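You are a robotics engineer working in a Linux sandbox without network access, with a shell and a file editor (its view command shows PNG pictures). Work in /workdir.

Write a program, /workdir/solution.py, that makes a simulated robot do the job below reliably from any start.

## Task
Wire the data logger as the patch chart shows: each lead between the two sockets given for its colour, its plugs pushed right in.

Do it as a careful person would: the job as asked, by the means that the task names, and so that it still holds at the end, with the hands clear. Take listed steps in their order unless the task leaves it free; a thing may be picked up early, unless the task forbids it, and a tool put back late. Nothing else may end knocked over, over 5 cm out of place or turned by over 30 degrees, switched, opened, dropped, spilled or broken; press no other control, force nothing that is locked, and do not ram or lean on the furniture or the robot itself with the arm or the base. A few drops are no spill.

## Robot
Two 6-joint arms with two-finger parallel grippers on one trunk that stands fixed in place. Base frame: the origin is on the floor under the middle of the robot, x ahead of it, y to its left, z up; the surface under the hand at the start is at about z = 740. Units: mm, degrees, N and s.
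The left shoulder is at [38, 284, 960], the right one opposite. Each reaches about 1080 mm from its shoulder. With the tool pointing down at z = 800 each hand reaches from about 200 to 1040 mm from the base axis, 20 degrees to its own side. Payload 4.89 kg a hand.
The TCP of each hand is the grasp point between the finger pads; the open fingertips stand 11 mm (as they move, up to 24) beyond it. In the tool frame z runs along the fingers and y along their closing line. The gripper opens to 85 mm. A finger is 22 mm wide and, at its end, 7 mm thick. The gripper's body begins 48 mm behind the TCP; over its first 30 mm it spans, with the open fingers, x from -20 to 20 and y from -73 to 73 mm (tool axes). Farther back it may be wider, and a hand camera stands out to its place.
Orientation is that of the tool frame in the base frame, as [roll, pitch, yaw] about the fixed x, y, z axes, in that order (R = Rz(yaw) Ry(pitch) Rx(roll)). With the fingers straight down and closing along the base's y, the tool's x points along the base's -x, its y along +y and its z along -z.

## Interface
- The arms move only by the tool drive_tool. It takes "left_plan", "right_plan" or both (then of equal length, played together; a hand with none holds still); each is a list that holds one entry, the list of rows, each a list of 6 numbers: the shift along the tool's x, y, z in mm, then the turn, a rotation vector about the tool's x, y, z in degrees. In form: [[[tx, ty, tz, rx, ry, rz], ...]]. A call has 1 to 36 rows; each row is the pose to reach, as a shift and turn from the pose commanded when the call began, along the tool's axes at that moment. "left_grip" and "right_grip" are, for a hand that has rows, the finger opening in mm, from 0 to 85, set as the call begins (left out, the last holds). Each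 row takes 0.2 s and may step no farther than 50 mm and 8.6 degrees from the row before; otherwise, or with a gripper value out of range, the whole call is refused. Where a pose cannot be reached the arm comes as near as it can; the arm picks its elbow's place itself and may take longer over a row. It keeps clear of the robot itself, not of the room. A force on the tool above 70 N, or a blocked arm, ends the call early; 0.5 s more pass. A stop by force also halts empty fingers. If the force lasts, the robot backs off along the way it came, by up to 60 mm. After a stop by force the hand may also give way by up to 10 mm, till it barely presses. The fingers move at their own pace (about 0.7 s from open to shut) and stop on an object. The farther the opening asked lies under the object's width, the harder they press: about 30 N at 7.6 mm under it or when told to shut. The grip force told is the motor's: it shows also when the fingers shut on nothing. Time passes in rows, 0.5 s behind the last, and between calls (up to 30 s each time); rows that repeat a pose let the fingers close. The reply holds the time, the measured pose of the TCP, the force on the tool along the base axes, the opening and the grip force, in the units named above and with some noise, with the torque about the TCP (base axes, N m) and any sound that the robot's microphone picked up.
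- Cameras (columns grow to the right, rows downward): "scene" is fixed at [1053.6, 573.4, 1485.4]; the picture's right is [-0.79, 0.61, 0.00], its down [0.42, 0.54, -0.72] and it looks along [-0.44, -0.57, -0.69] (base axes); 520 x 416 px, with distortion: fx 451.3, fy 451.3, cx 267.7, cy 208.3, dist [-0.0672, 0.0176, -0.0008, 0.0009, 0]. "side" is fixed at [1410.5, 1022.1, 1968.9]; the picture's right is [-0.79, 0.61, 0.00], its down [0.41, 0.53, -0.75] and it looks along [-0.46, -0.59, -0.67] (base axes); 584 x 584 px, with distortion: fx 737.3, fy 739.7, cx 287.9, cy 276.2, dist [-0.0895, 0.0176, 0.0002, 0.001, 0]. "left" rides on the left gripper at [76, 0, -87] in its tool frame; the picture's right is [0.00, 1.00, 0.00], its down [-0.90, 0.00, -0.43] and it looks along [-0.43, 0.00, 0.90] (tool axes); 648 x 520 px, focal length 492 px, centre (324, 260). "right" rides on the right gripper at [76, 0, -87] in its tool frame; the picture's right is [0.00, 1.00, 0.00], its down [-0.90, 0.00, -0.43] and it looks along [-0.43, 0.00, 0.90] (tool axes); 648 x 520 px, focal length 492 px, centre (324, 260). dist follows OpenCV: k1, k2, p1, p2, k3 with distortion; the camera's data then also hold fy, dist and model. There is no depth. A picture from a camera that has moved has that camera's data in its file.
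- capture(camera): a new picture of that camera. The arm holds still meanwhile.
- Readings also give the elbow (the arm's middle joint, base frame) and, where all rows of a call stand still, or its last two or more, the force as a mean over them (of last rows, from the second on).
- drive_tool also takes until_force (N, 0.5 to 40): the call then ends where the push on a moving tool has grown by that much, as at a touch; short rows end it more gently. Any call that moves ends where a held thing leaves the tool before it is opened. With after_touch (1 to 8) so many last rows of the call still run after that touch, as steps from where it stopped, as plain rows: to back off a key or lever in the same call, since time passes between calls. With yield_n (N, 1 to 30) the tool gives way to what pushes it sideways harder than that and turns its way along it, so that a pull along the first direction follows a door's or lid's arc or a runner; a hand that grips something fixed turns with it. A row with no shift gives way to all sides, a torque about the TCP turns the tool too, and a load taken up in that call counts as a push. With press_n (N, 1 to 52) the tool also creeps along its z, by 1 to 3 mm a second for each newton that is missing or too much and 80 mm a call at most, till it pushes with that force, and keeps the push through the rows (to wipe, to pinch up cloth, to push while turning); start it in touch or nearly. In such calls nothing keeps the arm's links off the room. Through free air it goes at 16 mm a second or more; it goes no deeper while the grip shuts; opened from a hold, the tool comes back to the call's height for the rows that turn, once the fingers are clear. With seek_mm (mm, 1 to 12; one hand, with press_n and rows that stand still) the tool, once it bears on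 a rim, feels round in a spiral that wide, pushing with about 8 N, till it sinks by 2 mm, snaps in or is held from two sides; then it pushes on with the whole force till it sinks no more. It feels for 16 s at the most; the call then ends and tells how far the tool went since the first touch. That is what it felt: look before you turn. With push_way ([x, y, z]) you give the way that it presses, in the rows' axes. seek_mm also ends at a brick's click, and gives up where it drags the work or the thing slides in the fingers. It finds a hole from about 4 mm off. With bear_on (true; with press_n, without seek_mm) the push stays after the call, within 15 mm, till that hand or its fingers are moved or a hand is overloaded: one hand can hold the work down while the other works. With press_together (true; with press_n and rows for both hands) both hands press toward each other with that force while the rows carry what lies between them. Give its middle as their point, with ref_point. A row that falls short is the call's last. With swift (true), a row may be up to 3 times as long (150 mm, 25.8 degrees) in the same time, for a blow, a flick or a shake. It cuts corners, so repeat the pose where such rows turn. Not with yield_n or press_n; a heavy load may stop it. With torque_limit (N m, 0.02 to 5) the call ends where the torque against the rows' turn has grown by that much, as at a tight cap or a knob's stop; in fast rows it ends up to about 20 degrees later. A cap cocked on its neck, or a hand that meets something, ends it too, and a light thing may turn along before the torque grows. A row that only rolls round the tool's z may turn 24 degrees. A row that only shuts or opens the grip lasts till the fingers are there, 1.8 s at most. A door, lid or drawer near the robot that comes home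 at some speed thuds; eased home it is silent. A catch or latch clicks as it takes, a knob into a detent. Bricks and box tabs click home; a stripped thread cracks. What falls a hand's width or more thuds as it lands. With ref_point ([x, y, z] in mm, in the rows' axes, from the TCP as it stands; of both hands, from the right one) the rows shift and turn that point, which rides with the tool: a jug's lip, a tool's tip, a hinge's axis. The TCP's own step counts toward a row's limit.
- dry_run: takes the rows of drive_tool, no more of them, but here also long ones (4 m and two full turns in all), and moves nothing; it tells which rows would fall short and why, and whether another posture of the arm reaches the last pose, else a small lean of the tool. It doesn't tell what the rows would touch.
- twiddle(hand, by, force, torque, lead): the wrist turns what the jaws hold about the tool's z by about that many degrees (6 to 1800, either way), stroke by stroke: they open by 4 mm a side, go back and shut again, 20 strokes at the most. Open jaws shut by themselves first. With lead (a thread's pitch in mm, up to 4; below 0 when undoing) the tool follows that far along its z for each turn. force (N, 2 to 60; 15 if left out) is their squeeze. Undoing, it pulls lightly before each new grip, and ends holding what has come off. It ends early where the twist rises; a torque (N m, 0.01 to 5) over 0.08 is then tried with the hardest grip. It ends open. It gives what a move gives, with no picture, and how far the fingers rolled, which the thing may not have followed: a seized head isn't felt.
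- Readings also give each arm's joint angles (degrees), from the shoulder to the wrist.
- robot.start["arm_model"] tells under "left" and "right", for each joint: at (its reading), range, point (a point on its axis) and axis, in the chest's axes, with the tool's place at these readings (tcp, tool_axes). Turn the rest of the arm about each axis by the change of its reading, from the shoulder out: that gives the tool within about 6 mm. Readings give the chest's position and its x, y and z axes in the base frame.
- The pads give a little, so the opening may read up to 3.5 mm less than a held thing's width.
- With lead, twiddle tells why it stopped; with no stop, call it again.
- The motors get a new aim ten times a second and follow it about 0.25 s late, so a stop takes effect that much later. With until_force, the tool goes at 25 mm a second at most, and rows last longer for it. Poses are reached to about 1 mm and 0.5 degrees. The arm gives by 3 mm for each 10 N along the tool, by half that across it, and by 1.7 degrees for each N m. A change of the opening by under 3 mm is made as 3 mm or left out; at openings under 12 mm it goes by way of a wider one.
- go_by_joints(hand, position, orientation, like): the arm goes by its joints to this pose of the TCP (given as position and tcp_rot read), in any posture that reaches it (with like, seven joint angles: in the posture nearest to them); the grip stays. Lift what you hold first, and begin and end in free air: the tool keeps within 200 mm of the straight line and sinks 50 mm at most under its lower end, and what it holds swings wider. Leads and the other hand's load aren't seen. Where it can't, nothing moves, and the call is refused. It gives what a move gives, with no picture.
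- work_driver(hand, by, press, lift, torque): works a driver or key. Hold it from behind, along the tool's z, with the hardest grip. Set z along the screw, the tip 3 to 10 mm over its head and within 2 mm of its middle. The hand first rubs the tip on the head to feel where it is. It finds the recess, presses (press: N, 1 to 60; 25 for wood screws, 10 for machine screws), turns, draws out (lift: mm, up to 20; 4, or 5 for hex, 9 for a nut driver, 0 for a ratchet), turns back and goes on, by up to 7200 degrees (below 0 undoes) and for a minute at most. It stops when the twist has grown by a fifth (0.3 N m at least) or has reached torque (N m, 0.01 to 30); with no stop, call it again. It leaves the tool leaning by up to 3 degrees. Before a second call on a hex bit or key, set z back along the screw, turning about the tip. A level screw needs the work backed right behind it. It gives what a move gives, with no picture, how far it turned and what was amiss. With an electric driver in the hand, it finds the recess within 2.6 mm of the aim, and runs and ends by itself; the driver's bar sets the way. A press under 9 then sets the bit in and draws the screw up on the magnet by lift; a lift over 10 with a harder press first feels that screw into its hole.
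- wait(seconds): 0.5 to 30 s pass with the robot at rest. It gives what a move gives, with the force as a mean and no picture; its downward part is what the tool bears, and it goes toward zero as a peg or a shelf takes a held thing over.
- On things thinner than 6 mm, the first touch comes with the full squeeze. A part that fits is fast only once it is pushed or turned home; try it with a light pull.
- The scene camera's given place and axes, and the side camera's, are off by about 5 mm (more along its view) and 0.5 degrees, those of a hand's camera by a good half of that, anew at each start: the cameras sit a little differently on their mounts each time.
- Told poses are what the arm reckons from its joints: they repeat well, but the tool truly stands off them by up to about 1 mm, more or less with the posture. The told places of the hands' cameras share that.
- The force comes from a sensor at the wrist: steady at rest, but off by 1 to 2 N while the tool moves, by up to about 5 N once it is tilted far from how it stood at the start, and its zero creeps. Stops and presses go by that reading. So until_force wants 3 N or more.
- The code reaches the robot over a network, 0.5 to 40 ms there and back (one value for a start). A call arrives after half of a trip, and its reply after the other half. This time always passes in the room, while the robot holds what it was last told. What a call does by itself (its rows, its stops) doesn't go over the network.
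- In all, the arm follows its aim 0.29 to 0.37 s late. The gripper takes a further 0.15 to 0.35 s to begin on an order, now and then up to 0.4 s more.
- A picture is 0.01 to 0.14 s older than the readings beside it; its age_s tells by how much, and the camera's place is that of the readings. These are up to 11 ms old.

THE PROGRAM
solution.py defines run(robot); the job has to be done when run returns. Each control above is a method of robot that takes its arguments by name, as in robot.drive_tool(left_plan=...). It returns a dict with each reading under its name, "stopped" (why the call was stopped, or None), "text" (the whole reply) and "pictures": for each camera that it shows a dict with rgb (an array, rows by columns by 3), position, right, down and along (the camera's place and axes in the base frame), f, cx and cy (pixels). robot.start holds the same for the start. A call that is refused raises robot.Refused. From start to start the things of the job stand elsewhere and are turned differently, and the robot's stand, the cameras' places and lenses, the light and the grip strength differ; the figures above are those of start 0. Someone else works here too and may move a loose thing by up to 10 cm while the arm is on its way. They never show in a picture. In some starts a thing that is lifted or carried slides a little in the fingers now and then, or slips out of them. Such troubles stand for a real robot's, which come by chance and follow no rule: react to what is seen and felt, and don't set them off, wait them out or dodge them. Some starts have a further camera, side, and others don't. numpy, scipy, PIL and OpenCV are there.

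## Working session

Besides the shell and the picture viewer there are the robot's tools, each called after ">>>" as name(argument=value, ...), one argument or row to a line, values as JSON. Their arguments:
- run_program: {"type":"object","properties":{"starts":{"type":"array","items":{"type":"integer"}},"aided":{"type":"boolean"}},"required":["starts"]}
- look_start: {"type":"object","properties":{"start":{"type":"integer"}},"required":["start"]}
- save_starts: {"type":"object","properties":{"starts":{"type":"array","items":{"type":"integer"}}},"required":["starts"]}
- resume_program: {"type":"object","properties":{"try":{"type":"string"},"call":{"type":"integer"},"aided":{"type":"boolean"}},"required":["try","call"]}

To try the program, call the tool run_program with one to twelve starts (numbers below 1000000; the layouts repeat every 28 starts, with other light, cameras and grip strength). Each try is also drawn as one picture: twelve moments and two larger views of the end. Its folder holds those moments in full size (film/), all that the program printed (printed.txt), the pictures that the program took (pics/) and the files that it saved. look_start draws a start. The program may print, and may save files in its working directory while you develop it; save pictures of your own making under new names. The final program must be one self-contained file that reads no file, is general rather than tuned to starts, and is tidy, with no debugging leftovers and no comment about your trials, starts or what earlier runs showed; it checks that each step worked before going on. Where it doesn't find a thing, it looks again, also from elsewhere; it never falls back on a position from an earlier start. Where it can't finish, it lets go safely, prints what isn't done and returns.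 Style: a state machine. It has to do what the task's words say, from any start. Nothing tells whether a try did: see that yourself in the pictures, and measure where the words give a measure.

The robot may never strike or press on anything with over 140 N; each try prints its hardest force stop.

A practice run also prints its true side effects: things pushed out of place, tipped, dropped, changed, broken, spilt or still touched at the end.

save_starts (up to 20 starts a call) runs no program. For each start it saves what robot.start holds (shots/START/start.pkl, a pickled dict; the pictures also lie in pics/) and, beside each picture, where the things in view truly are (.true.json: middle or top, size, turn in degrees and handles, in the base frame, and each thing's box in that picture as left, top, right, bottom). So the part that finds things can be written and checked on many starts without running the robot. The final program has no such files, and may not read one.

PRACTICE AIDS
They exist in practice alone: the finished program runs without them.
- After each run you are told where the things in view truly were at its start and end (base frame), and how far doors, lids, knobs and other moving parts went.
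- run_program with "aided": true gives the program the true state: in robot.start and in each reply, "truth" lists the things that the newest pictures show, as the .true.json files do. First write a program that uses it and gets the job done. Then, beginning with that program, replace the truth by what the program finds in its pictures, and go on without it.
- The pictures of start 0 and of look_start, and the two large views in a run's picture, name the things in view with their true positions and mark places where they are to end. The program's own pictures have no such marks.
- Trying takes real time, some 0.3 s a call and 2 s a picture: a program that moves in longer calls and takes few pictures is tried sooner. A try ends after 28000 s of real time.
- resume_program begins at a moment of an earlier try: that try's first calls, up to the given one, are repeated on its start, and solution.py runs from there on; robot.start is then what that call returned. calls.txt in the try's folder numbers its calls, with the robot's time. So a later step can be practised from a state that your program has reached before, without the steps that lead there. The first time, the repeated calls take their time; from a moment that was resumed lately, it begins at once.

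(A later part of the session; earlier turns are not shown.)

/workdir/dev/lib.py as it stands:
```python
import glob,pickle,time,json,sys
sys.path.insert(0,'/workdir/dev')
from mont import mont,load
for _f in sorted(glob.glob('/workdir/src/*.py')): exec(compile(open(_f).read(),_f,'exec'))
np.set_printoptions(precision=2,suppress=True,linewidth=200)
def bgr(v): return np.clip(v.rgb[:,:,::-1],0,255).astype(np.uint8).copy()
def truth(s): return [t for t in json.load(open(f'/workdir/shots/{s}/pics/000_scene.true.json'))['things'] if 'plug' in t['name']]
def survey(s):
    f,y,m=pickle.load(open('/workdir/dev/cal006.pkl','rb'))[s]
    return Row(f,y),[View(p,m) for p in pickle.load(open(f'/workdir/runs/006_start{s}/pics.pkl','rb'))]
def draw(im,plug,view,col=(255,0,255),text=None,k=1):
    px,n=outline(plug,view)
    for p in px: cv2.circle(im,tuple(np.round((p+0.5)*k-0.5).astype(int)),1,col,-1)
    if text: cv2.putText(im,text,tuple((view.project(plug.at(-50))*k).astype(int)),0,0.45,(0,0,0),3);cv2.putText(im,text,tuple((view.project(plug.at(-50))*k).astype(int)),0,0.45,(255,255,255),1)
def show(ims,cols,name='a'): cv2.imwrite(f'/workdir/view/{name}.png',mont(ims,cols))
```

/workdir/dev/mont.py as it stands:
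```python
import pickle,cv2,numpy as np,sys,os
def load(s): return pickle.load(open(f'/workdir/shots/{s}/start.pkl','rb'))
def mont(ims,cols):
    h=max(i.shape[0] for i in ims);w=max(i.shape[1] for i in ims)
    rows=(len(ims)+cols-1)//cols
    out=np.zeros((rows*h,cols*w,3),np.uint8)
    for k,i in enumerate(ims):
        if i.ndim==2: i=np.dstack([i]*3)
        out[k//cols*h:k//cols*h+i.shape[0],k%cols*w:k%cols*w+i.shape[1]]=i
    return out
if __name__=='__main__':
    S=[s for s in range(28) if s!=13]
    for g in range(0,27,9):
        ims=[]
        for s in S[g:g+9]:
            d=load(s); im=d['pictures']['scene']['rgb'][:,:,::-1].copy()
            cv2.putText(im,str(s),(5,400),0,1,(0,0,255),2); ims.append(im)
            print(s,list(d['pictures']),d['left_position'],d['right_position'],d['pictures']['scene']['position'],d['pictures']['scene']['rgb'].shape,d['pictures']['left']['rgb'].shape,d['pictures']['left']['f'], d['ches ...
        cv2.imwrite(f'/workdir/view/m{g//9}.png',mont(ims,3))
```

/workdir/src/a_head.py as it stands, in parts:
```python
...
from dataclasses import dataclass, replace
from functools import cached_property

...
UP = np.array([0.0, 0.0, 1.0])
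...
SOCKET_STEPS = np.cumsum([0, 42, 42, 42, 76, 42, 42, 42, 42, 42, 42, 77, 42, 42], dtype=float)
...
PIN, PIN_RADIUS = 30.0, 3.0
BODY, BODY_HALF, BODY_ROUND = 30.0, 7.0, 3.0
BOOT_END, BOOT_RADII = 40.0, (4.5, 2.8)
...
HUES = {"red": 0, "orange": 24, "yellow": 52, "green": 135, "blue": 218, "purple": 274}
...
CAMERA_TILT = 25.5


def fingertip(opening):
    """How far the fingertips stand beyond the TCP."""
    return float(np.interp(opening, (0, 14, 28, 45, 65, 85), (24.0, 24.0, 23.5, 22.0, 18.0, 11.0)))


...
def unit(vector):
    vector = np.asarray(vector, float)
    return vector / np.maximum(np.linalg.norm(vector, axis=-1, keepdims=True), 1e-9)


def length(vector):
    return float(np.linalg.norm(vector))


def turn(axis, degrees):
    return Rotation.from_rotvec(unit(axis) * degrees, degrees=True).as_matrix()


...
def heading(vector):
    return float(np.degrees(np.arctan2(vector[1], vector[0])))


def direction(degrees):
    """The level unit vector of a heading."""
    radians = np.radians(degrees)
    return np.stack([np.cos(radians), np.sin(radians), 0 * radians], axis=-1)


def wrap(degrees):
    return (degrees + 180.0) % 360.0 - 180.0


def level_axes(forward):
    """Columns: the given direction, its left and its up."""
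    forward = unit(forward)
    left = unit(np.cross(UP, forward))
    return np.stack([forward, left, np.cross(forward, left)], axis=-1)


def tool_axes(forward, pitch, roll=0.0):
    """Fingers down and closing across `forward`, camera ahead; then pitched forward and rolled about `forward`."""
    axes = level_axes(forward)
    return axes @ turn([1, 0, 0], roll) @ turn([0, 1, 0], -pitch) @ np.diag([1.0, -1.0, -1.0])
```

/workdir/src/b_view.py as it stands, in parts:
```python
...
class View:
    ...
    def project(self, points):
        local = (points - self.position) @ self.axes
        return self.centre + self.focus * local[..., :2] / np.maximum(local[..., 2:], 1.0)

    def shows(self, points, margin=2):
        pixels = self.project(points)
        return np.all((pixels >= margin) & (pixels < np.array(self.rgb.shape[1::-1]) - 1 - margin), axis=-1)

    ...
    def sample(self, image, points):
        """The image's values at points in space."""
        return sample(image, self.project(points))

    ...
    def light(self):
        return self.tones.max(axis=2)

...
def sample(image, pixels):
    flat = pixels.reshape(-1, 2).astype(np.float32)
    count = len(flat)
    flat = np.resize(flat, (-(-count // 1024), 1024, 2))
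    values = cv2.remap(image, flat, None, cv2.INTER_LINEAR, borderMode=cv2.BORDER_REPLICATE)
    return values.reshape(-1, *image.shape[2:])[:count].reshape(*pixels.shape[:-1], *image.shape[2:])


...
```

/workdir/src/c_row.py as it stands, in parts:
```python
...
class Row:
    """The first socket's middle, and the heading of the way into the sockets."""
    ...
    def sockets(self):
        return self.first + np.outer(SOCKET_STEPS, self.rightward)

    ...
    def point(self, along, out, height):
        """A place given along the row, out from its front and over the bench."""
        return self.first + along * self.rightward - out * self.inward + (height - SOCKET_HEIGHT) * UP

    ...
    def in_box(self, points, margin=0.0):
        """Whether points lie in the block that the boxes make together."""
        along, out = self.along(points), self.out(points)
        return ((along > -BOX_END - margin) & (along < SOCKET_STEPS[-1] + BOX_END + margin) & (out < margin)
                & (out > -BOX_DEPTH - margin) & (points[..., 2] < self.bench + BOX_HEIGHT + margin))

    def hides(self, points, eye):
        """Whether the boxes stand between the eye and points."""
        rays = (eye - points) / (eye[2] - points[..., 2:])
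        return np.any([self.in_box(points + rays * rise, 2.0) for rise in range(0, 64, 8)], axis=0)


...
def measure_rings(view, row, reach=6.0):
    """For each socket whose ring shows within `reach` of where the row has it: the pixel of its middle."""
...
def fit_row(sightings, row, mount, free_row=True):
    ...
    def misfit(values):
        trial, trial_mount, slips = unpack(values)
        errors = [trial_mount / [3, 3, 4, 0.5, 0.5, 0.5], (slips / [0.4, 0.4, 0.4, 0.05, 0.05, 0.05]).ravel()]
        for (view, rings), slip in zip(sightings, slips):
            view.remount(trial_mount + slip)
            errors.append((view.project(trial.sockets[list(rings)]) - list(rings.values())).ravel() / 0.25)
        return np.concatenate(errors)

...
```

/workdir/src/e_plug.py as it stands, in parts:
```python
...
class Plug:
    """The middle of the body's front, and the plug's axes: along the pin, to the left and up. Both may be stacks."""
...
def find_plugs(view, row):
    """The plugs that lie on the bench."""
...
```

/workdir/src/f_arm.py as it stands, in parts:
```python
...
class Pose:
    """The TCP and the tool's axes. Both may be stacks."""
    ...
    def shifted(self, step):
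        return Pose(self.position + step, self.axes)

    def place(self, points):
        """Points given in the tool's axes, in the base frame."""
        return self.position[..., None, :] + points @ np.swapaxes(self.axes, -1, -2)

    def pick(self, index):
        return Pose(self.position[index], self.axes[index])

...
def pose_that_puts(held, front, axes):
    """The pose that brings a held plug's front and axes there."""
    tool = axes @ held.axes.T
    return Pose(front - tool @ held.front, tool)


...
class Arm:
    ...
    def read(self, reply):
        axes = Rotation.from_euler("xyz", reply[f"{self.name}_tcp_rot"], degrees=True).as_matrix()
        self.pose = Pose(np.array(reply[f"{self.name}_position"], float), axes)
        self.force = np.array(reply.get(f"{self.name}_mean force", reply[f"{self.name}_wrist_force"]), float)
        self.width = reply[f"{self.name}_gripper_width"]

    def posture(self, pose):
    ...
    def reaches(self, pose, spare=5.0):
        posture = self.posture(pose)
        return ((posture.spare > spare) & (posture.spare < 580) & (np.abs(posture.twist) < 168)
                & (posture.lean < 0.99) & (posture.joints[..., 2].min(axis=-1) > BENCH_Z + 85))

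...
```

```bash
cd /workdir; sed -i 's|trial_mount / \[3, 3, 4, 0.5, 0.5, 0.5\]|trial_mount / [5, 5, 7, 0.6, 0.6, 0.6]|' src/c_row.py; cat >> src/c_row.py <<'E'


def row_nearby(view, row):
    """The row as this picture has it, which takes out the small error of the arm's posture."""
    rings = measure_rings(view, row, 4.0)
    if not rings:
        return row

    def misfit(shift):
        errors = view.project(row.sockets[list(rings)] + shift) - list(rings.values())
        return np.concatenate([errors.ravel() / 0.8, shift / [1.5, 1.0, 0.8]])

    return Row(row.first + least_squares(misfit, np.zeros(3), loss="soft_l1", f_scale=2.0).x, row.yaw)
E
cat > src/g_plan.py <<'E'


# ---------------------------------------------------------------- planning

@cache
def hand_points(opening):
    """Points on the skin of the hand and its camera, in the tool's axes."""
    half, tip = opening / 2, fingertip(opening)
    sections = np.array([(-200, 45, 45), (-80, 38, 45), (-78, 20, 65 + 0.1 * opening), (-48, 20, 58 + 0.18 * opening),
                         (tip - 54, 16, min(half + 40, 73)), (tip - 46, 14, min(half + 33, 73)),
                         (tip - 37, 11, half + 15), (tip - 8, 11, half + 12.5), (tip, 11, half + 7)])
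    points = []
    for z in np.concatenate([np.arange(-200, -80, 30), np.linspace(-80, tip, 18)]):
        thick, wide = (np.interp(z, sections[:, 0], sections[:, column]) for column in (1, 2))
        points += [(x, y, z) for x in (-thick, 0, thick) for y in (-wide, -0.6 * wide, 0.6 * wide, wide)]
    camera = CAMERA_PLACE + np.array(list(itertools.product((-24, 0, 24), repeat=3))) + [0, 0, -12]
    return np.concatenate([points, camera])


class Workplace:
    """What the hands have to keep clear of: the bench, the boxes and the plugs that are in."""

    def __init__(self, row):
        self.row, self.seated = row, {}

    def fits(self, arm, pose, opening, socket=None, spare=5.0):
        points = pose.place(hand_points(round(opening)))
        touching = self.row.in_box(points, 1.5) | (points[..., 2] < self.row.bench)
        along, out = self.row.along(points), self.row.out(points)
        for index in self.seated.keys() - {socket}:
            distance = np.hypot(along - SOCKET_STEPS[index], points[..., 2] - self.row.first[2])
            touching |= (distance < np.where(out < BODY + 2, 10.0, 5.0)) & (out < BOOT_END + 4)
        return arm.reaches(pose, spare) & ~touching.any(axis=-1)

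    def seat(self, arm, held, socket, gap=0.0):
        """The axes in which the arm best brings a held plug to within `gap` of home, or None."""
        rolls = np.arange(-20.0, 56.0, 4.0)
        axes = level_axes(self.row.inward) @ Rotation.from_euler("x", rolls[:, None], degrees=True).as_matrix()
        good, spare = np.ones(len(rolls), bool), np.inf
        for out, height in ((gap, 0), (PIN + 3, 0), (PIN + AIM_OUT, AIM_UP)):
            pose = pose_that_puts(held, self.row.sockets[socket] - out * self.row.inward + height * UP, axes)
            good &= self.fits(arm, pose, RELEASE if out == gap else 2 * BODY_HALF, socket)
            spare = np.minimum(spare, arm.posture(pose).spare)
        costs = np.where(good, np.abs(rolls) + 0.6 * np.maximum(30 - spare, 0), np.inf)
        return axes[costs.argmin()] if good.any() else None


@dataclass(frozen=True)
class Grasp:
    """Where along a lying plug the fingers pinch, how the tool stands to it, and how high the fingertips stay."""
    along: float
    pitch: float
    yaw: float = 0.0
    roll: float = 0.0
    lift: float = 1.3

    @property
    def on_body(self):
        return -BODY < self.along < 0

    @property
    def skew(self):
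        return abs(wrap(2 * self.yaw) / 2)

    @property
    def opening(self):
        return (26 if self.on_body else 18) + 0.36 * self.skew

    @property
    def exact(self):
        """Whether it holds the plug well enough to put it into a socket."""
        return -BODY < self.along < -17 and abs(self.yaw) <= 30 and self.roll == 0 and 15 <= self.pitch <= 40

    def pose(self, plug):
        forward, tip = direction(heading(plug.forward) + self.yaw), fingertip(self.opening)
        axes, slope = tool_axes(forward, self.pitch, self.roll), np.tan(np.radians(self.pitch)) + 1e-6
        pinch = (min(6 / slope, 22 * np.hypot(1, slope) - 6 * slope) - 6 * slope) / 2
        position = plug.at(self.along) - pinch * forward - axes @ [-11, 0, tip]
        dip = abs(axes[2, 1]) * (self.opening / 2 + 7)
        return Pose(position + (self.lift + dip - BODY_HALF) * UP, axes)

    def held(self, plug):
        """The plug in the tool's axes, once the fingers have turned it straight."""
        axes = turn(UP, self.yaw if abs(self.yaw) < 90 else wrap(self.yaw + 180)) @ plug.axes
        return self.pose(plug).held(Plug(plug.at(self.along) - self.along * axes[:, 0], axes, plug.colour))


def all_grasps():
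    """Each grasp with what speaks against it, clutter aside."""
    parts = {-21: 0.0, -25: 0.4, -12: 0.3, 16: 0.6, -46: 0.6}
    pitches = {30: 0.0, 20: 0.2, 40: 0.3, 50: 0.6, 8: 0.5}
    yaws = (0, 15, -15, 30, -30, 45, -45, 180, 160, -160)
    for along, pitch, yaw, roll, lift in itertools.product(parts, pitches, yaws, (0, 14, -14), (1.3, 5.0)):
        grasp = Grasp(along, pitch, yaw, roll, lift)
        if grasp.on_body or (grasp.skew <= 30 and lift < 2):
            yield grasp, parts[along] + pitches[pitch] + (grasp.skew / 35) ** 2 + abs(roll) / 14 + (lift > 2) * 0.7


class Clutter:
    """What a picture shows around a lying plug: other plugs, and cords beside or across it."""

    def __init__(self, view, plug, others):
        self.view, self.plug = view, plug
        scale = view.focus / length(plug.front - view.position)
        disc = cv2.getStructuringElement(cv2.MORPH_ELLIPSE, (2 * round(3.5 * scale) + 1,) * 2)
        ridges = np.clip((cv2.morphologyEx(view.light, cv2.MORPH_TOPHAT, disc) - 0.08) / 0.12, 0, 0.7)
        own, plugs = self.mask([plug], 2.0 * scale, 22), self.mask(others, 0.5 * scale, 0)
        self.cords = cv2.blur(np.maximum(view.vivid, ridges) * (1 - own), (round(2.5 * scale),) * 2)
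        self.plugs = plugs * (1 - self.mask([plug], 0, 0))

        places = np.arange(-BOOT_END, PIN)
        top = plug.at(places[:, None]) + np.outer(np.where((places > -BODY) & (places < 0), 8.0, 4.0), UP)
        foreign = view.sample(view.vivid, top) > 0.85
        if plug.colour != "grey":
            hue = cv2.cvtColor(view.sample(view.balanced, top)[None], cv2.COLOR_RGB2HSV)[0, :, 0]
            names = np.array(list(HUES))[np.abs(wrap(hue[:, None] - list(HUES.values()))).argmin(axis=1)]
            foreign &= (names != plug.colour) | (places > 9) | ((places < -BODY - 3) & (places > 3 - BOOT_END))
        self.crossings = places[np.convolve(foreign, np.ones(3), "same") > 1.5]

    def mask(self, plugs, margin, cord):
        mask = np.zeros(self.view.light.shape, np.float32)
        for plug in plugs:
            for ends, half in (((0, -BODY), BODY_HALF - 1), ((PIN, -BOOT_END - cord), PIN_RADIUS)):
                corners = np.array(list(itertools.product(ends, (-half, half), (-half, half))), float)
                hull = cv2.convexHull(np.round(self.view.project(plug.place(corners))).astype(np.int32))
                cv2.fillConvexPoly(mask, hull, 1.0)
                cv2.polylines(mask, [hull], True, 1.0, round(2 * margin) + 1)
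        return mask

    def at(self, points):
        """How surely a cord, and how surely a plug, lies at the worst of these points."""
        unseen = 0.4 * (~self.view.shows(points) | self.view.hides(points))
        return (np.maximum(self.view.sample(self.cords, points), unseen).max(axis=-1),
                self.view.sample(self.plugs, points).max(axis=-1))

    def against(self, grasp, pose):
        tip, wide = fingertip(grasp.opening), grasp.opening / 2 + 9
        swept = pose.place(np.array(list(itertools.product(
            (-11, -5.5, 0, 5.5, 11), np.linspace(-wide, wide, 17), (tip, tip - 8, tip - 16)))))
        cord, plug = self.at(swept[swept[:, 2] < self.plug.front[2] + 10])
        crossed = np.any(np.abs(self.crossings - grasp.along - 1) < 14)
        passes_over = grasp.lift > 2 and not np.any(np.abs(self.crossings - grasp.along) < 24)
        return 9 * crossed + 9 * plug + (2.5 if passes_over else 7) * cord


def choose_grasp(place, arms, clutter, socket, tried):
    """The arm and grasp for a plug, and whether it can go straight into the socket."""
    plug, options = clutter.plug, []

    @cache
    def seats(arm, pitch, along, lift):
        return place.seat(arm, Grasp(along, pitch, lift=lift).held(plug), socket) is not None

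    inserter = next((arm for arm in arms if any(seats(arm, pitch, -21, 1.3) for pitch in (20, 30, 40))), None)
    if inserter is None:
        return None
    grasps, costs = zip(*all_grasps())
    poses = [grasp.pose(plug) for grasp in grasps]
    stack = Pose(np.array([pose.position for pose in poses]), np.array([pose.axes for pose in poses]))
    for arm in arms:
        spare = arm.posture(stack).spare
        for index in np.flatnonzero(arm.reaches(stack, 3.0)):
            grasp = grasps[index]
            direct = arm is inserter and grasp.exact and seats(arm, grasp.pitch, grasp.along, grasp.lift)
            cost = costs[index] + 3.0 * (not direct) + 3.0 * (arm is not inserter) + max(15 - spare[index], 0) / 10
            cost += sum(1.5 * (old.along == grasp.along) + 0.7 * (old.pitch == grasp.pitch) + 2.0 * (old == grasp)
                        for old in tried)
            options.append((cost, index, arm, direct))
    best, least = None, np.inf
    for cost, index, arm, direct in sorted(options, key=lambda option: option[0]):
        if cost >= least:
            break
        grasp, pose = grasps[index], poses[index]
        cost += clutter.against(grasp, pose)
        if cost < least and all(place.fits(arm, step, grasp.opening, spare=3.0) for step in (pose, above(pose, HOVER))):
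            best, least = (arm, grasp, direct, inserter), cost
    return best


def above(pose, distance):
    """The pose drawn back, between straight up and back along the fingers."""
    return pose.shifted(distance * unit(UP - pose.axes[:, 2]))


def choose_rest(place, arm, inserter, clutter, held, anchor):
    """A free place on the bench for a held plug, where the inserting arm can take it well; as a lying plug."""
    row, plug = place.row, clutter.plug
    steps = np.array(list(itertools.product(np.arange(-150, 151, 15), np.arange(55, 220, 15), (0, 25, -25))), float)
    along = np.clip(row.along(plug.front) + steps[:, 0], 0, SOCKET_STEPS[-1])
    rests = Plug(row.point(along[:, None], steps[:, 1:2], BODY_HALF), level_axes(direction(row.yaw + steps[:, 2])))
    again = pose_that_puts(Grasp(-21, 25).held(plug), rests.front, rests.axes)
    good = inserter.reaches(again, 15.0) & (np.linalg.norm(rests.front - anchor, axis=1) < 300)
    good &= place.fits(arm, pose_that_puts(held, rests.front + UP, rests.axes), RELEASE)
    costs = np.linalg.norm(rests.front - plug.front, axis=1) / 100 + np.abs(steps[:, 2]) / 100
    for weight, xs, ys in ((4, (-34, -4), (-22, 22)), (1.5, (-46, 32), (-6, 6))):
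        patch = np.array(list(itertools.product(np.arange(*xs, 3), np.arange(*ys, 3), [0.0])))
        cord, other = clutter.at(rests.place(patch))
        costs += weight * (cord + other)
    return rests.pick(np.where(good, costs, np.inf).argmin()) if good.any() else None
E
python3 - <<'E'
s=open('/workdir/src/a_head.py').read()
s=s.replace("from functools import cached_property","from functools import cache, cached_property")
s=s.replace('''CAMERA_TILT = 25.5
''','''CAMERA_TILT = 25.5

# The work: the last look over a plug, the pin's tip at the look before a socket, the opening that lets a plug go.
HOVER, AIM_OUT, AIM_UP, RELEASE = 65.0, 35.0, 22.0, 24.0
CARRY_HEIGHT = 80.0
''')
open('/workdir/src/a_head.py','w').write(s)
s=open('/workdir/src/f_arm.py').read()
s=s.replace('''    tool = axes @ held.axes.T
    return Pose(front - tool @ held.front, tool)''','''    tool = axes @ held.axes.T
    return Pose(front - tool @ held.front, tool)''')
open('/workdir/src/f_arm.py','w').write(s)
E
cd dev; cat > t_plan.py <<'E'
from lib import *
class Rb: start=load(0)
arms=[Arm(Rb,'left'),Arm(Rb,'right')]
for fx,fy in ((978,-88),(978,-38),(978,12),(1028,-38),(1028,-88),(1028,-188)):
    row=Row(np.array([fx,fy,772.]),-90);W=Workplace(row);p=Plug(np.array([700,0,747.]),level_axes([0,-1,0]))
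    for a in arms:
        line=f'{fx},{fy} {a.name:5s}'
        for k in range(4):
            line+=' |'
            for pitch in (8,20,30,40):
                out=[]
                for seated in ({},{k+1:0},{k+2:0}):
                    W.seated=seated;h=Grasp(-21,pitch).held(p);ax=W.seat(a,h,k)
                    out.append('-' if ax is None else '%d'%np.degrees(np.arctan2(ax[2,1],ax[2,2])))
                line+=' '+'/'.join(out)
        print(line)
row,V=survey(4);W=Workplace(row)
for v in V[2:4]:
    P=find_plugs(v,row)
    for p in P:
        t=time.time();C=Clutter(v,p,[q for q in P if q is not p]);r=choose_grasp(W,arms,C,5,[])
        print(p.colour,p.front,C.crossings,r and (r[0].name,r[1],r[2]),'%.2f'%(time.time()-t),end=' ')
        if r and not r[2]:
            q=choose_rest(W,r[0],r[3],C,r[1].held(p),p.front);print(q and q.front,end='')
        print()
E
python3 t_plan.py
```

```text
978,-88 left  | 40/-/36 31/28/31 31/28/31 28/28/28 | 24/24/24 19/19/19 15/15/15 12/12/12 | 15/15/15 8/8/8 4/4/4 0/0/0 | 4/4/4 0/0/0 0/0/0 0/0/0
978,-88 right | 40/-/36 43/-/- -/-/- -/-/- | 24/24/24 36/28/36 40/-/40 -/-/- | 15/15/15 24/24/24 31/28/31 40/-/40 | 4/4/4 12/12/12 19/19/19 31/31/31
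978,-38 left  | 31/28/31 24/24/24 24/24/24 19/19/19 | 19/19/19 12/12/12 8/8/8 8/8/8 | 8/8/8 4/4/4 0/0/0 0/0/0 | 0/0/0 0/0/0 0/0/0 0/0/0
978,-38 right | 43/-/- -/-/- -/-/- -/-/- | 36/28/36 40/-/40 -/-/- -/-/- | 24/24/24 31/28/31 40/-/40 -/-/- | 12/12/12 19/19/19 31/31/31 43/40/43
978,12 left  | 24/24/24 19/19/19 15/15/15 15/15/15 | 12/12/12 8/8/8 4/4/4 4/4/4 | 4/4/4 0/0/0 0/0/0 0/0/0 | 0/0/0 0/0/0 0/0/0 0/0/0
978,12 right | -/-/- -/-/- -/-/- -/-/- | 40/-/- -/-/- -/-/- -/-/- | 31/28/31 40/-/40 -/-/- -/-/- | 19/19/19 31/31/31 40/-/40 -/-/-
1028,-38 left  | 43/-/- 40/-/40 36/-/36 36/-/36 | 31/28/31 28/28/28 24/24/24 24/24/24 | 19/19/19 15/15/15 12/12/12 8/8/8 | 8/8/8 4/4/4 0/0/0 0/0/0
1028,-38 right | -/-/- -/-/- -/-/- -/-/- | 48/-/- -/-/- -/-/- -/-/- | 36/-/36 43/-/43 -/-/- -/-/- | 24/24/24 36/36/36 40/-/40 -/-/-
1028,-88 left  | -/-/- 52/-/- 48/-/- -/-/- | 40/-/36 36/28/36 36/28/36 28/28/28 | 28/28/28 19/19/19 19/19/19 15/15/15 | 15/15/15 12/12/12 8/8/8 4/4/4
1028,-88 right | -/-/- -/-/- -/-/- -/-/- | 43/-/36 48/-/- -/-/- -/-/- | 28/28/28 40/-/40 43/-/43 -/-/- | 15/15/15 24/24/24 36/36/36 40/40/40
1028,-188 left  | -/-/- -/-/- -/-/- -/-/- | -/-/- -/-/- -/-/- -/-/- | 48/-/48 36/-/36 31/-/31 28/28/28 | 36/36/36 28/28/28 24/24/24 19/19/19
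1028,-188 right | 40/-/36 40/-/40 -/-/- -/-/- | 24/24/24 31/28/31 40/-/40 -/-/- | 15/15/15 19/19/19 28/28/28 40/-/40 | 4/4/4 12/12/12 15/15/15 24/24/24
blue [816.09 -58.92 747.56] [] ('left', Grasp(along=-21, pitch=30, yaw=0, roll=0, lift=1.3), True) 0.15 
green [1022.64  -99.38  747.55] [] ('right', Grasp(along=-21, pitch=40, yaw=160, roll=-14, lift=1.3), False) 0.13 [902.63 -12.82 747.64]
blue [ 774.61 -135.07  747.57] [] ('left', Grasp(along=-21, pitch=30, yaw=0, roll=0, lift=1.3), True) 0.16 
red [ 670.09 -126.98  747.53] [] ('left', Grasp(along=-21, pitch=30, yaw=0, roll=0, lift=1.3), True) 0.15 
red [ 716.43 -149.09  747.58] [] ('left', Grasp(along=-21, pitch=30, yaw=0, roll=0, lift=1.3), True) 0.14 
yellow [ 874.49 -124.36  747.61] [] ('left', Grasp(along=-21, pitch=30, yaw=0, roll=0, lift=1.3), True) 0.15 
yellow [ 926.66 -126.73  747.64] [] ('left', Grasp(along=-21, pitch=40, yaw=15, roll=0, lift=1.3), True) 0.13 
orange [ 544.44 -121.78  747.57] [] ('left', Grasp(along=-21, pitch=30, yaw=0, roll=0, lift=1.3), True) 0.14 
purple [630.45 -73.81 747.55] [] ('left', Grasp(along=-21, pitch=30, yaw=0, roll=0, lift=1.3), True) 0.14 
orange [ 492.45 -122.13  747.56] [] ('left', Grasp(along=-21, pitch=30, yaw=0, roll=0, lift=5.0), True) 0.16 
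blue [ 774.93 -135.02  747.54] [] ('left', Grasp(along=-21, pitch=30, yaw=0, roll=0, lift=1.3), True) 0.14 
red [ 670.28 -126.88  747.53] [] ('left', Grasp(along=-21, pitch=30, yaw=0, roll=0, lift=1.3), True) 0.14 
purple [578.69 -79.25 747.55] [] ('left', Grasp(along=-21, pitch=30, yaw=15, roll=0, lift=5.0), True) 0.16 
red [ 716.96 -149.44  747.56] [] ('left', Grasp(along=-21, pitch=30, yaw=0, roll=0, lift=1.3), True) 0.15 
```

```bash
cd /workdir && ls -la . src dev && cat src/a_head.py src/b_view.py src/c_row.py
```

```text
.:
total 76
drwxr-xr-x  9 agent agent  4096 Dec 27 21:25 .
drwxr-xr-x 22 root  root   4096 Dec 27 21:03 ..
drwxr-xr-x  2 agent agent  4096 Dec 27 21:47 dev
drwxr-xr-x  2 agent agent  4096 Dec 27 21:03 pics
drwxr-xr-x 20 agent agent  4096 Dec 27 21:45 runs
drwxr-xr-x 29 agent agent  4096 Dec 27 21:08 shots
-rw-r--r--  1 agent agent 39245 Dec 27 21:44 solution.py
drwxr-xr-x  2 agent agent  4096 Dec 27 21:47 src
drwxr-xr-x  3 agent agent  4096 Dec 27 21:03 start0
drwxr-xr-x  2 agent agent  4096 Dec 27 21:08 view

dev:
total 168
drwxr-xr-x 2 agent agent  4096 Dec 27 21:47 .
drwxr-xr-x 9 agent agent  4096 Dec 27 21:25 ..
-rw-r--r-- 1 agent agent  2143 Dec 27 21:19 base.py
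-rw-r--r-- 1 agent agent  1407 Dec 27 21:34 cal006.pkl
-rw-r--r-- 1 agent agent  1643 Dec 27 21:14 cam.py
-rw-r--r-- 1 agent agent   921 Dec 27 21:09 ex1.py
-rw-r--r-- 1 agent agent  2182 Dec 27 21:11 ex2.py
-rw-r--r-- 1 agent agent   770 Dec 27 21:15 ex3.py
-rw-r--r-- 1 agent agent  2564 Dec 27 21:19 ex4.py
-rw-r--r-- 1 agent agent  1313 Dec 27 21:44 ex5.py
-rw-r--r-- 1 agent agent   241 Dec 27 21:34 fixcal.py
-rw-r--r-- 1 agent agent   835 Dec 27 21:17 kin.py
-rw-r--r-- 1 agent agent  1079 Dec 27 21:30 lib.py
-rw-r--r-- 1 agent agent  1016 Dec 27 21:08 mont.py
-rw-r--r-- 1 agent agent 53402 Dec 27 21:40 plugs006.pkl
-rw-r--r-- 1 agent agent   533 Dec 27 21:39 t.py
-rw-r--r-- 1 agent agent   399 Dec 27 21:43 t_chart.py
-rw-r--r-- 1 agent agent   885 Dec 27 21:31 t_dims.py
-rw-r--r-- 1 agent agent  1151 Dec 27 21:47 t_plan.py
-rw-r--r-- 1 agent agent   439 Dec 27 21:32 t_plug.py
-rw-r--r-- 1 agent agent   402 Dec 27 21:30 t_plug2.py
-rw-r--r-- 1 agent agent  2220 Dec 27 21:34 t_plug3.py
-rw-r--r-- 1 agent agent  1115 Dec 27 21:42 t_reach.py
-rw-r--r-- 1 agent agent   689 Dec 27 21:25 t_row.py
-rw-r--r-- 1 agent agent   655 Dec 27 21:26 t_row2.py
-rw-r--r-- 1 agent agent   539 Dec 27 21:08 tr.py
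-rw-r--r-- 1 agent agent   211 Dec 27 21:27 v.py
-rw-r--r-- 1 agent agent   220 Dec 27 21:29 v2.py
-rw-r--r-- 1 agent agent   336 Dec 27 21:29 v3.py

src:
total 68
drwxr-xr-x 2 agent agent  4096 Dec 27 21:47 .
drwxr-xr-x 9 agent agent  4096 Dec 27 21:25 ..
-rw-r--r-- 1 agent agent  3639 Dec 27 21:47 a_head.py
-rw-r--r-- 1 agent agent  5065 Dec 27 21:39 b_view.py
-rw-r--r-- 1 agent agent  6404 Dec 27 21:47 c_row.py
-rw-r--r-- 1 agent agent  5775 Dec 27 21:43 d_chart.py
-rw-r--r-- 1 agent agent 11248 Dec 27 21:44 e_plug.py
-rw-r--r-- 1 agent agent  6499 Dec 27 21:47 f_arm.py
-rw-r--r-- 1 agent agent 10776 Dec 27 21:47 g_plan.py
"""Wires the data logger as its patch chart shows.

A hand camera finds the row of sockets and reads the chart by comparing its words with the labels on the boxes.
Then plug after plug is looked for, gripped, measured in the hand, pushed home and checked.
Lengths are in mm, angles in degrees, forces in N; vectors are in the base frame unless their name says otherwise.
"""
import itertools
from dataclasses import dataclass, replace
from functools import cache, cached_property

import cv2
import numpy as np
from scipy.optimize import least_squares, linear_sum_assignment
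from scipy.spatial.transform import Rotation

UP = np.array([0.0, 0.0, 1.0])
BENCH_Z = 740.0

# The boxes: sockets from left to right as one faces them, and which of them are the logger's channels.
SOCKET_STEPS = np.cumsum([0, 42, 42, 42, 76, 42, 42, 42, 42, 42, 42, 77, 42, 42], dtype=float)
CHANNELS = range(4, 11)
SOURCES = (0, 1, 2, 3, 11, 12, 13)
SOCKET_HEIGHT, BOX_HEIGHT, BOX_DEPTH, BOX_END = 32.0, 64.0, 50.0, 34.0
RING_RADIUS, HOLE_RADIUS = 9.0, 3.5

# A plug, along its axis from the front of its body: the pin ahead, the square body and the dark boot behind.
PIN, PIN_RADIUS = 30.0, 3.0
BODY, BODY_HALF, BODY_ROUND = 30.0, 7.0, 3.0
BOOT_END, BOOT_RADII = 40.0, (4.5, 2.8)
CORD_RADIUS = 2.0
HUES = {"red": 0, "orange": 24, "yellow": 52, "green": 135, "blue": 218, "purple": 274}
COLOURS = (*HUES, "grey")

# An arm: the left shoulder from the chest, and the links from there to the TCP.
SHOULDER = np.array([60.0, 420.0, 0.0])
UPPER_ARM, FOREARM, WRIST_OFFSET, WRIST_LINK, TOOL_LENGTH = 425.0, 392.2, 133.3, 99.7, 242.0

# The hand: its camera's place, and the picture's right, down and way ahead as columns, in the tool's axes.
CAMERA_PLACE = np.array([76.5, 0.0, -86.8])
CAMERA_AXES = np.array([[0.0, -0.903, -0.43], [1.0, 0.0, 0.0], [0.0, -0.43, 0.903]])
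CAMERA_TILT = 25.5

# The work: the last look over a plug, the pin's tip at the look before a socket, the opening that lets a plug go.
HOVER, AIM_OUT, AIM_UP, RELEASE = 65.0, 35.0, 22.0, 24.0
CARRY_HEIGHT = 80.0


def fingertip(opening):
    """How far the fingertips stand beyond the TCP."""
    return float(np.interp(opening, (0, 14, 28, 45, 65, 85), (24.0, 24.0, 23.5, 22.0, 18.0, 11.0)))


# ---------------------------------------------------------------- geometry

def unit(vector):
    vector = np.asarray(vector, float)
    return vector / np.maximum(np.linalg.norm(vector, axis=-1, keepdims=True), 1e-9)


def length(vector):
    return float(np.linalg.norm(vector))


def turn(axis, degrees):
    return Rotation.from_rotvec(unit(axis) * degrees, degrees=True).as_matrix()


def angle_between(first, second):
    """The angle between two orientations."""
    return float(np.degrees(Rotation.from_matrix(first.T @ second).magnitude()))


def heading(vector):
    return float(np.degrees(np.arctan2(vector[1], vector[0])))


def direction(degrees):
    """The level unit vector of a heading."""
    radians = np.radians(degrees)
    return np.stack([np.cos(radians), np.sin(radians), 0 * radians], axis=-1)


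def wrap(degrees):
    return (degrees + 180.0) % 360.0 - 180.0


def level_axes(forward):
    """Columns: the given direction, its left and its up."""
    forward = unit(forward)
    left = unit(np.cross(UP, forward))
    return np.stack([forward, left, np.cross(forward, left)], axis=-1)


def tool_axes(forward, pitch, roll=0.0):
    """Fingers down and closing across `forward`, camera ahead; then pitched forward and rolled about `forward`."""
    axes = level_axes(forward)
    return axes @ turn([1, 0, 0], roll) @ turn([0, 1, 0], -pitch) @ np.diag([1.0, -1.0, -1.0])


# ---------------------------------------------------------------- pictures

class View:
    """A hand camera's picture. `mount` corrects the told place: a shift and a turn in the camera's own axes."""

    def __init__(self, picture, mount=np.zeros(6), opening=85.0):
        self.rgb, self.opening = np.asarray(picture["rgb"], np.float32), opening
        self.focus, self.centre = picture["f"], np.array([picture["cx"], picture["cy"]]) - 0.5
        self.told_position = np.asarray(picture["position"], float)
        self.told_axes = Rotation.from_matrix(
            np.column_stack([picture["right"], picture["down"], picture["along"]])).as_matrix()
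        self.remount(mount)

    def remount(self, mount):
        self.position = self.told_position + self.told_axes @ mount[:3]
        self.axes = self.told_axes @ Rotation.from_rotvec(mount[3:], degrees=True).as_matrix()

    def project(self, points):
        local = (points - self.position) @ self.axes
        return self.centre + self.focus * local[..., :2] / np.maximum(local[..., 2:], 1.0)

    def shows(self, points, margin=2):
        pixels = self.project(points)
        return np.all((pixels >= margin) & (pixels < np.array(self.rgb.shape[1::-1]) - 1 - margin), axis=-1)

    def hides(self, points):
        """Whether the hand's own fingers stand before points."""
        tool = self.told_axes @ CAMERA_AXES.T
        eye, rays = CAMERA_PLACE + (self.position - self.told_position) @ tool, (points - self.position) @ tool
        hidden = np.zeros(points.shape[:-1], bool)
        for x in np.linspace(-12, 12, 7):
            _, y, z = np.moveaxis(eye + rays * (x - eye[0]) / np.minimum(rays[..., :1], -1e-6), -1, 0)
            back, aside = fingertip(self.opening) - z, np.abs(y) - self.opening / 2
            hidden |= (back > 0) & (aside > -1) & (aside < 13 + np.maximum(0.6 * back, 2.5 * (back - 35)))
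        return hidden

    def rays(self, pixels):
        flat = (np.asarray(pixels, float) - self.centre) / self.focus
        return np.concatenate([flat, np.ones_like(flat[..., :1])], axis=-1) @ self.axes.T

    def on_level(self, pixels, z):
        rays = self.rays(pixels)
        return self.position + rays * (z - self.position[2]) / np.minimum(rays[..., 2:], -1e-3)

    def sample(self, image, points):
        """The image's values at points in space."""
        return sample(image, self.project(points))

    @cached_property
    def tones(self):
        """The colours on a scale where an edge is as strong in the shade as in the light."""
        return np.log(cv2.GaussianBlur(self.rgb, (0, 0), 0.8) + 30.0)

    @cached_property
    def edges(self):
        """For each pixel, how clearly an edge passes, as a vector at twice the angle of its normal."""
        dx, dy = (cv2.Sobel(self.tones, cv2.CV_32F, *order, scale=1 / 8) for order in ((1, 0), (0, 1)))
        xx, yy, xy = (dx * dx).sum(axis=2), (dy * dy).sum(axis=2), (dx * dy).sum(axis=2)
        return cv2.GaussianBlur(np.dstack([xx - yy, 2 * xy]) / (xx + yy + 0.04 ** 2)[..., None], (0, 0), 1.0)

    @cached_property
    def balanced(self):
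        """The colours without the cast, which shows on the grey things that fill most of a picture."""
        pixels = self.rgb[::4, ::4].reshape(-1, 3)
        pale = pixels[(pixels.min(axis=1) > np.maximum(40, 0.75 * pixels.max(axis=1))) & (pixels.max(axis=1) < 250)]
        cast = np.median(pale / pale.mean(axis=1, keepdims=True), axis=0) if len(pale) > 500 else np.ones(3)
        smooth = cv2.GaussianBlur(self.rgb, (0, 0), 0.6)
        return (smooth / (1 + (cast - 1) * np.clip((255 - smooth.min(axis=2, keepdims=True)) / 15, 0, 1))).astype("f4")

    @cached_property
    def light(self):
        return self.tones.max(axis=2)

    @cached_property
    def vivid(self):
        """From 0 where a pixel is grey to 1 where it has a strong colour."""
        top = self.balanced.max(axis=2)
        spread = (top - self.balanced.min(axis=2)) / np.interp(top, (0, 235, 255), (25, 260, 170)).astype("f4")
        return np.clip((spread - 0.12) / 0.18, 0, 1)

    @cached_property
    def glare(self):
        """1 where the picture is too bright to show anything."""
        return cv2.GaussianBlur((self.rgb.min(axis=2) > 235).astype(np.float32), (0, 0), 1.0) ** 3


def sample(image, pixels):
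    flat = pixels.reshape(-1, 2).astype(np.float32)
    count = len(flat)
    flat = np.resize(flat, (-(-count // 1024), 1024, 2))
    values = cv2.remap(image, flat, None, cv2.INTER_LINEAR, borderMode=cv2.BORDER_REPLICATE)
    return values.reshape(-1, *image.shape[2:])[:count].reshape(*pixels.shape[:-1], *image.shape[2:])


def grid(origin, across, down, columns, rows):
    """Points of a plane, as an array of rows by columns."""
    return origin + np.multiply.outer(rows, down)[:, None] + np.multiply.outer(columns, across)[None]


def peak_shift(before, peak, after):
    """Where a parabola through three values has its top, from the middle one."""
    return np.clip(0.5 * (before - after) / np.minimum(before - 2 * peak + after, -1e-9), -1, 1)
# ---------------------------------------------------------------- the row of sockets

@dataclass
class Row:
    """The first socket's middle, and the heading of the way into the sockets."""
    first: np.ndarray
    yaw: float

    @property
    def inward(self):
        return direction(self.yaw)

    @property
    def rightward(self):
        return np.cross(self.inward, UP)

    @property
    def sockets(self):
        return self.first + np.outer(SOCKET_STEPS, self.rightward)

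    @property
    def bench(self):
        return self.first[2] - SOCKET_HEIGHT

    def point(self, along, out, height):
        """A place given along the row, out from its front and over the bench."""
        return self.first + along * self.rightward - out * self.inward + (height - SOCKET_HEIGHT) * UP

    def along(self, points):
        return (points - self.first) @ self.rightward

    def out(self, points):
        return (self.first - points) @ self.inward

    def in_box(self, points, margin=0.0):
        """Whether points lie in the block that the boxes make together."""
        along, out = self.along(points), self.out(points)
        return ((along > -BOX_END - margin) & (along < SOCKET_STEPS[-1] + BOX_END + margin) & (out < margin)
                & (out > -BOX_DEPTH - margin) & (points[..., 2] < self.bench + BOX_HEIGHT + margin))

    def hides(self, points, eye):
        """Whether the boxes stand between the eye and points."""
        rays = (eye - points) / (eye[2] - points[..., 2:])
        return np.any([self.in_box(points + rays * rise, 2.0) for rise in range(0, 64, 8)], axis=0)


def ring_spots(view):
    """Pixels at the middle of light ovals with a dark hole."""
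    grey = cv2.GaussianBlur(view.rgb.mean(axis=2), (0, 0), 0.6)
    spots = []
    for level in np.geomspace(30, 220, 16):
        outlines, tree = cv2.findContours((grey > level).astype(np.uint8), cv2.RETR_CCOMP, cv2.CHAIN_APPROX_NONE)
        for outline, (_, _, child, _) in zip(outlines, tree[0] if outlines else []):
            if child < 0 or tree[0][child][0] >= 0 or not 16 < len(outline) < 300:
                continue
            middle, (short, long), _ = cv2.fitEllipse(outline)
            area, hole = cv2.contourArea(outline), outlines[child][:, 0]
            if (abs(area / (np.pi * short * long / 4 + 1) - 1) < 0.08 and long < 2.5 * short
                    and cv2.contourArea(hole) < 0.45 * area and length(hole.mean(axis=0) - middle) < 0.12 * long
                    and all(length(spot - middle) > 4 for spot in spots)):
                spots.append(np.array(middle))
    return np.reshape(spots, (-1, 2))


def find_row(view):
    """The row that explains most rings in a picture, or None where too few fit."""
    spots = view.on_level(ring_spots(view), BENCH_Z + SOCKET_HEIGHT)
    best, most = None, 8
    for first, second in itertools.permutations(spots, 2):
        span = length(second - first)
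        if (second - first) @ view.axes[:, 0] < 0 or not 110 < span < 140:
            continue
        for start in SOCKET_STEPS:
            places = first + np.outer(SOCKET_STEPS - start, second - first) / 126.0
            gaps = np.linalg.norm(places[:, None] - spots, axis=2)
            found = gaps.min(axis=1) < 6
            if found.sum() > most:
                best, most = (SOCKET_STEPS[found], spots[gaps.argmin(axis=1)[found]]), found.sum()
    if best is None:
        return None
    way, first = np.polyfit(*best, 1)
    return Row(view.position + (first - view.position) / length(way), heading(np.cross(UP, way)))


def measure_rings(view, row, reach=6.0):
    """For each socket whose ring shows within `reach` of where the row has it: the pixel of its middle."""
    step, half = 0.25, RING_RADIUS + 2
    radii = np.hypot(*np.meshgrid(*[np.arange(-half, half + step / 2, step)] * 2))
    pattern = cv2.GaussianBlur(((radii < RING_RADIUS) & (radii > HOLE_RADIUS)).astype(np.float32), (0, 0), 2)
    offsets = np.arange(-half - reach, half + reach + step / 2, step)
    grey, found = view.rgb.mean(axis=2), {}
    for index, socket in enumerate(row.sockets):
        facing = unit(socket - view.position) @ row.inward
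        if facing < 0.2 or not view.shows(grid(socket, row.rightward, UP, [-half, half], [-half, half])).all():
            continue
        patch = view.sample(grey, grid(socket, row.rightward, -UP, offsets, offsets))
        fit = cv2.matchTemplate(patch, pattern, cv2.TM_CCOEFF_NORMED)
        down, across = np.unravel_index(fit.argmax(), fit.shape)
        if fit.max() > 0.8 and 0 < min(down, across) and max(down, across) < len(fit) - 1:
            shift = np.array([across + peak_shift(*fit[down, across - 1:across + 2]),
                              down + peak_shift(*fit[down - 1:down + 2, across])]) * step - reach
            found[index] = view.project(socket + shift[0] * row.rightward - shift[1] * UP)
    return found


def fit_row(sightings, row, mount, free_row=True):
    """Fits the row and the camera's mount to the rings seen in several pictures; each may be a little misplaced."""
    def unpack(values):
        return (Row(values[:3], values[3]) if free_row else row), values[4:10], values[10:].reshape(-1, 6)

    def misfit(values):
        trial, trial_mount, slips = unpack(values)
        errors = [trial_mount / [5, 5, 7, 0.6, 0.6, 0.6], (slips / [0.4, 0.4, 0.4, 0.05, 0.05, 0.05]).ravel()]
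        for (view, rings), slip in zip(sightings, slips):
            view.remount(trial_mount + slip)
            errors.append((view.project(trial.sockets[list(rings)]) - list(rings.values())).ravel() / 0.25)
        return np.concatenate(errors)

    start = np.concatenate([row.first, [row.yaw], mount, np.zeros(6 * len(sightings))])
    row, mount, _ = unpack(least_squares(misfit, start, loss="soft_l1", f_scale=2.0, max_nfev=30).x)
    for view, _ in sightings:
        view.remount(mount)
    return row, mount




def row_nearby(view, row):
    """The row as this picture has it, which takes out the small error of the arm's posture."""
    rings = measure_rings(view, row, 4.0)
    if not rings:
        return row

    def misfit(shift):
        errors = view.project(row.sockets[list(rings)] + shift) - list(rings.values())
        return np.concatenate([errors.ravel() / 0.8, shift / [1.5, 1.0, 0.8]])

    return Row(row.first + least_squares(misfit, np.zeros(3), loss="soft_l1", f_scale=2.0).x, row.yaw)
```

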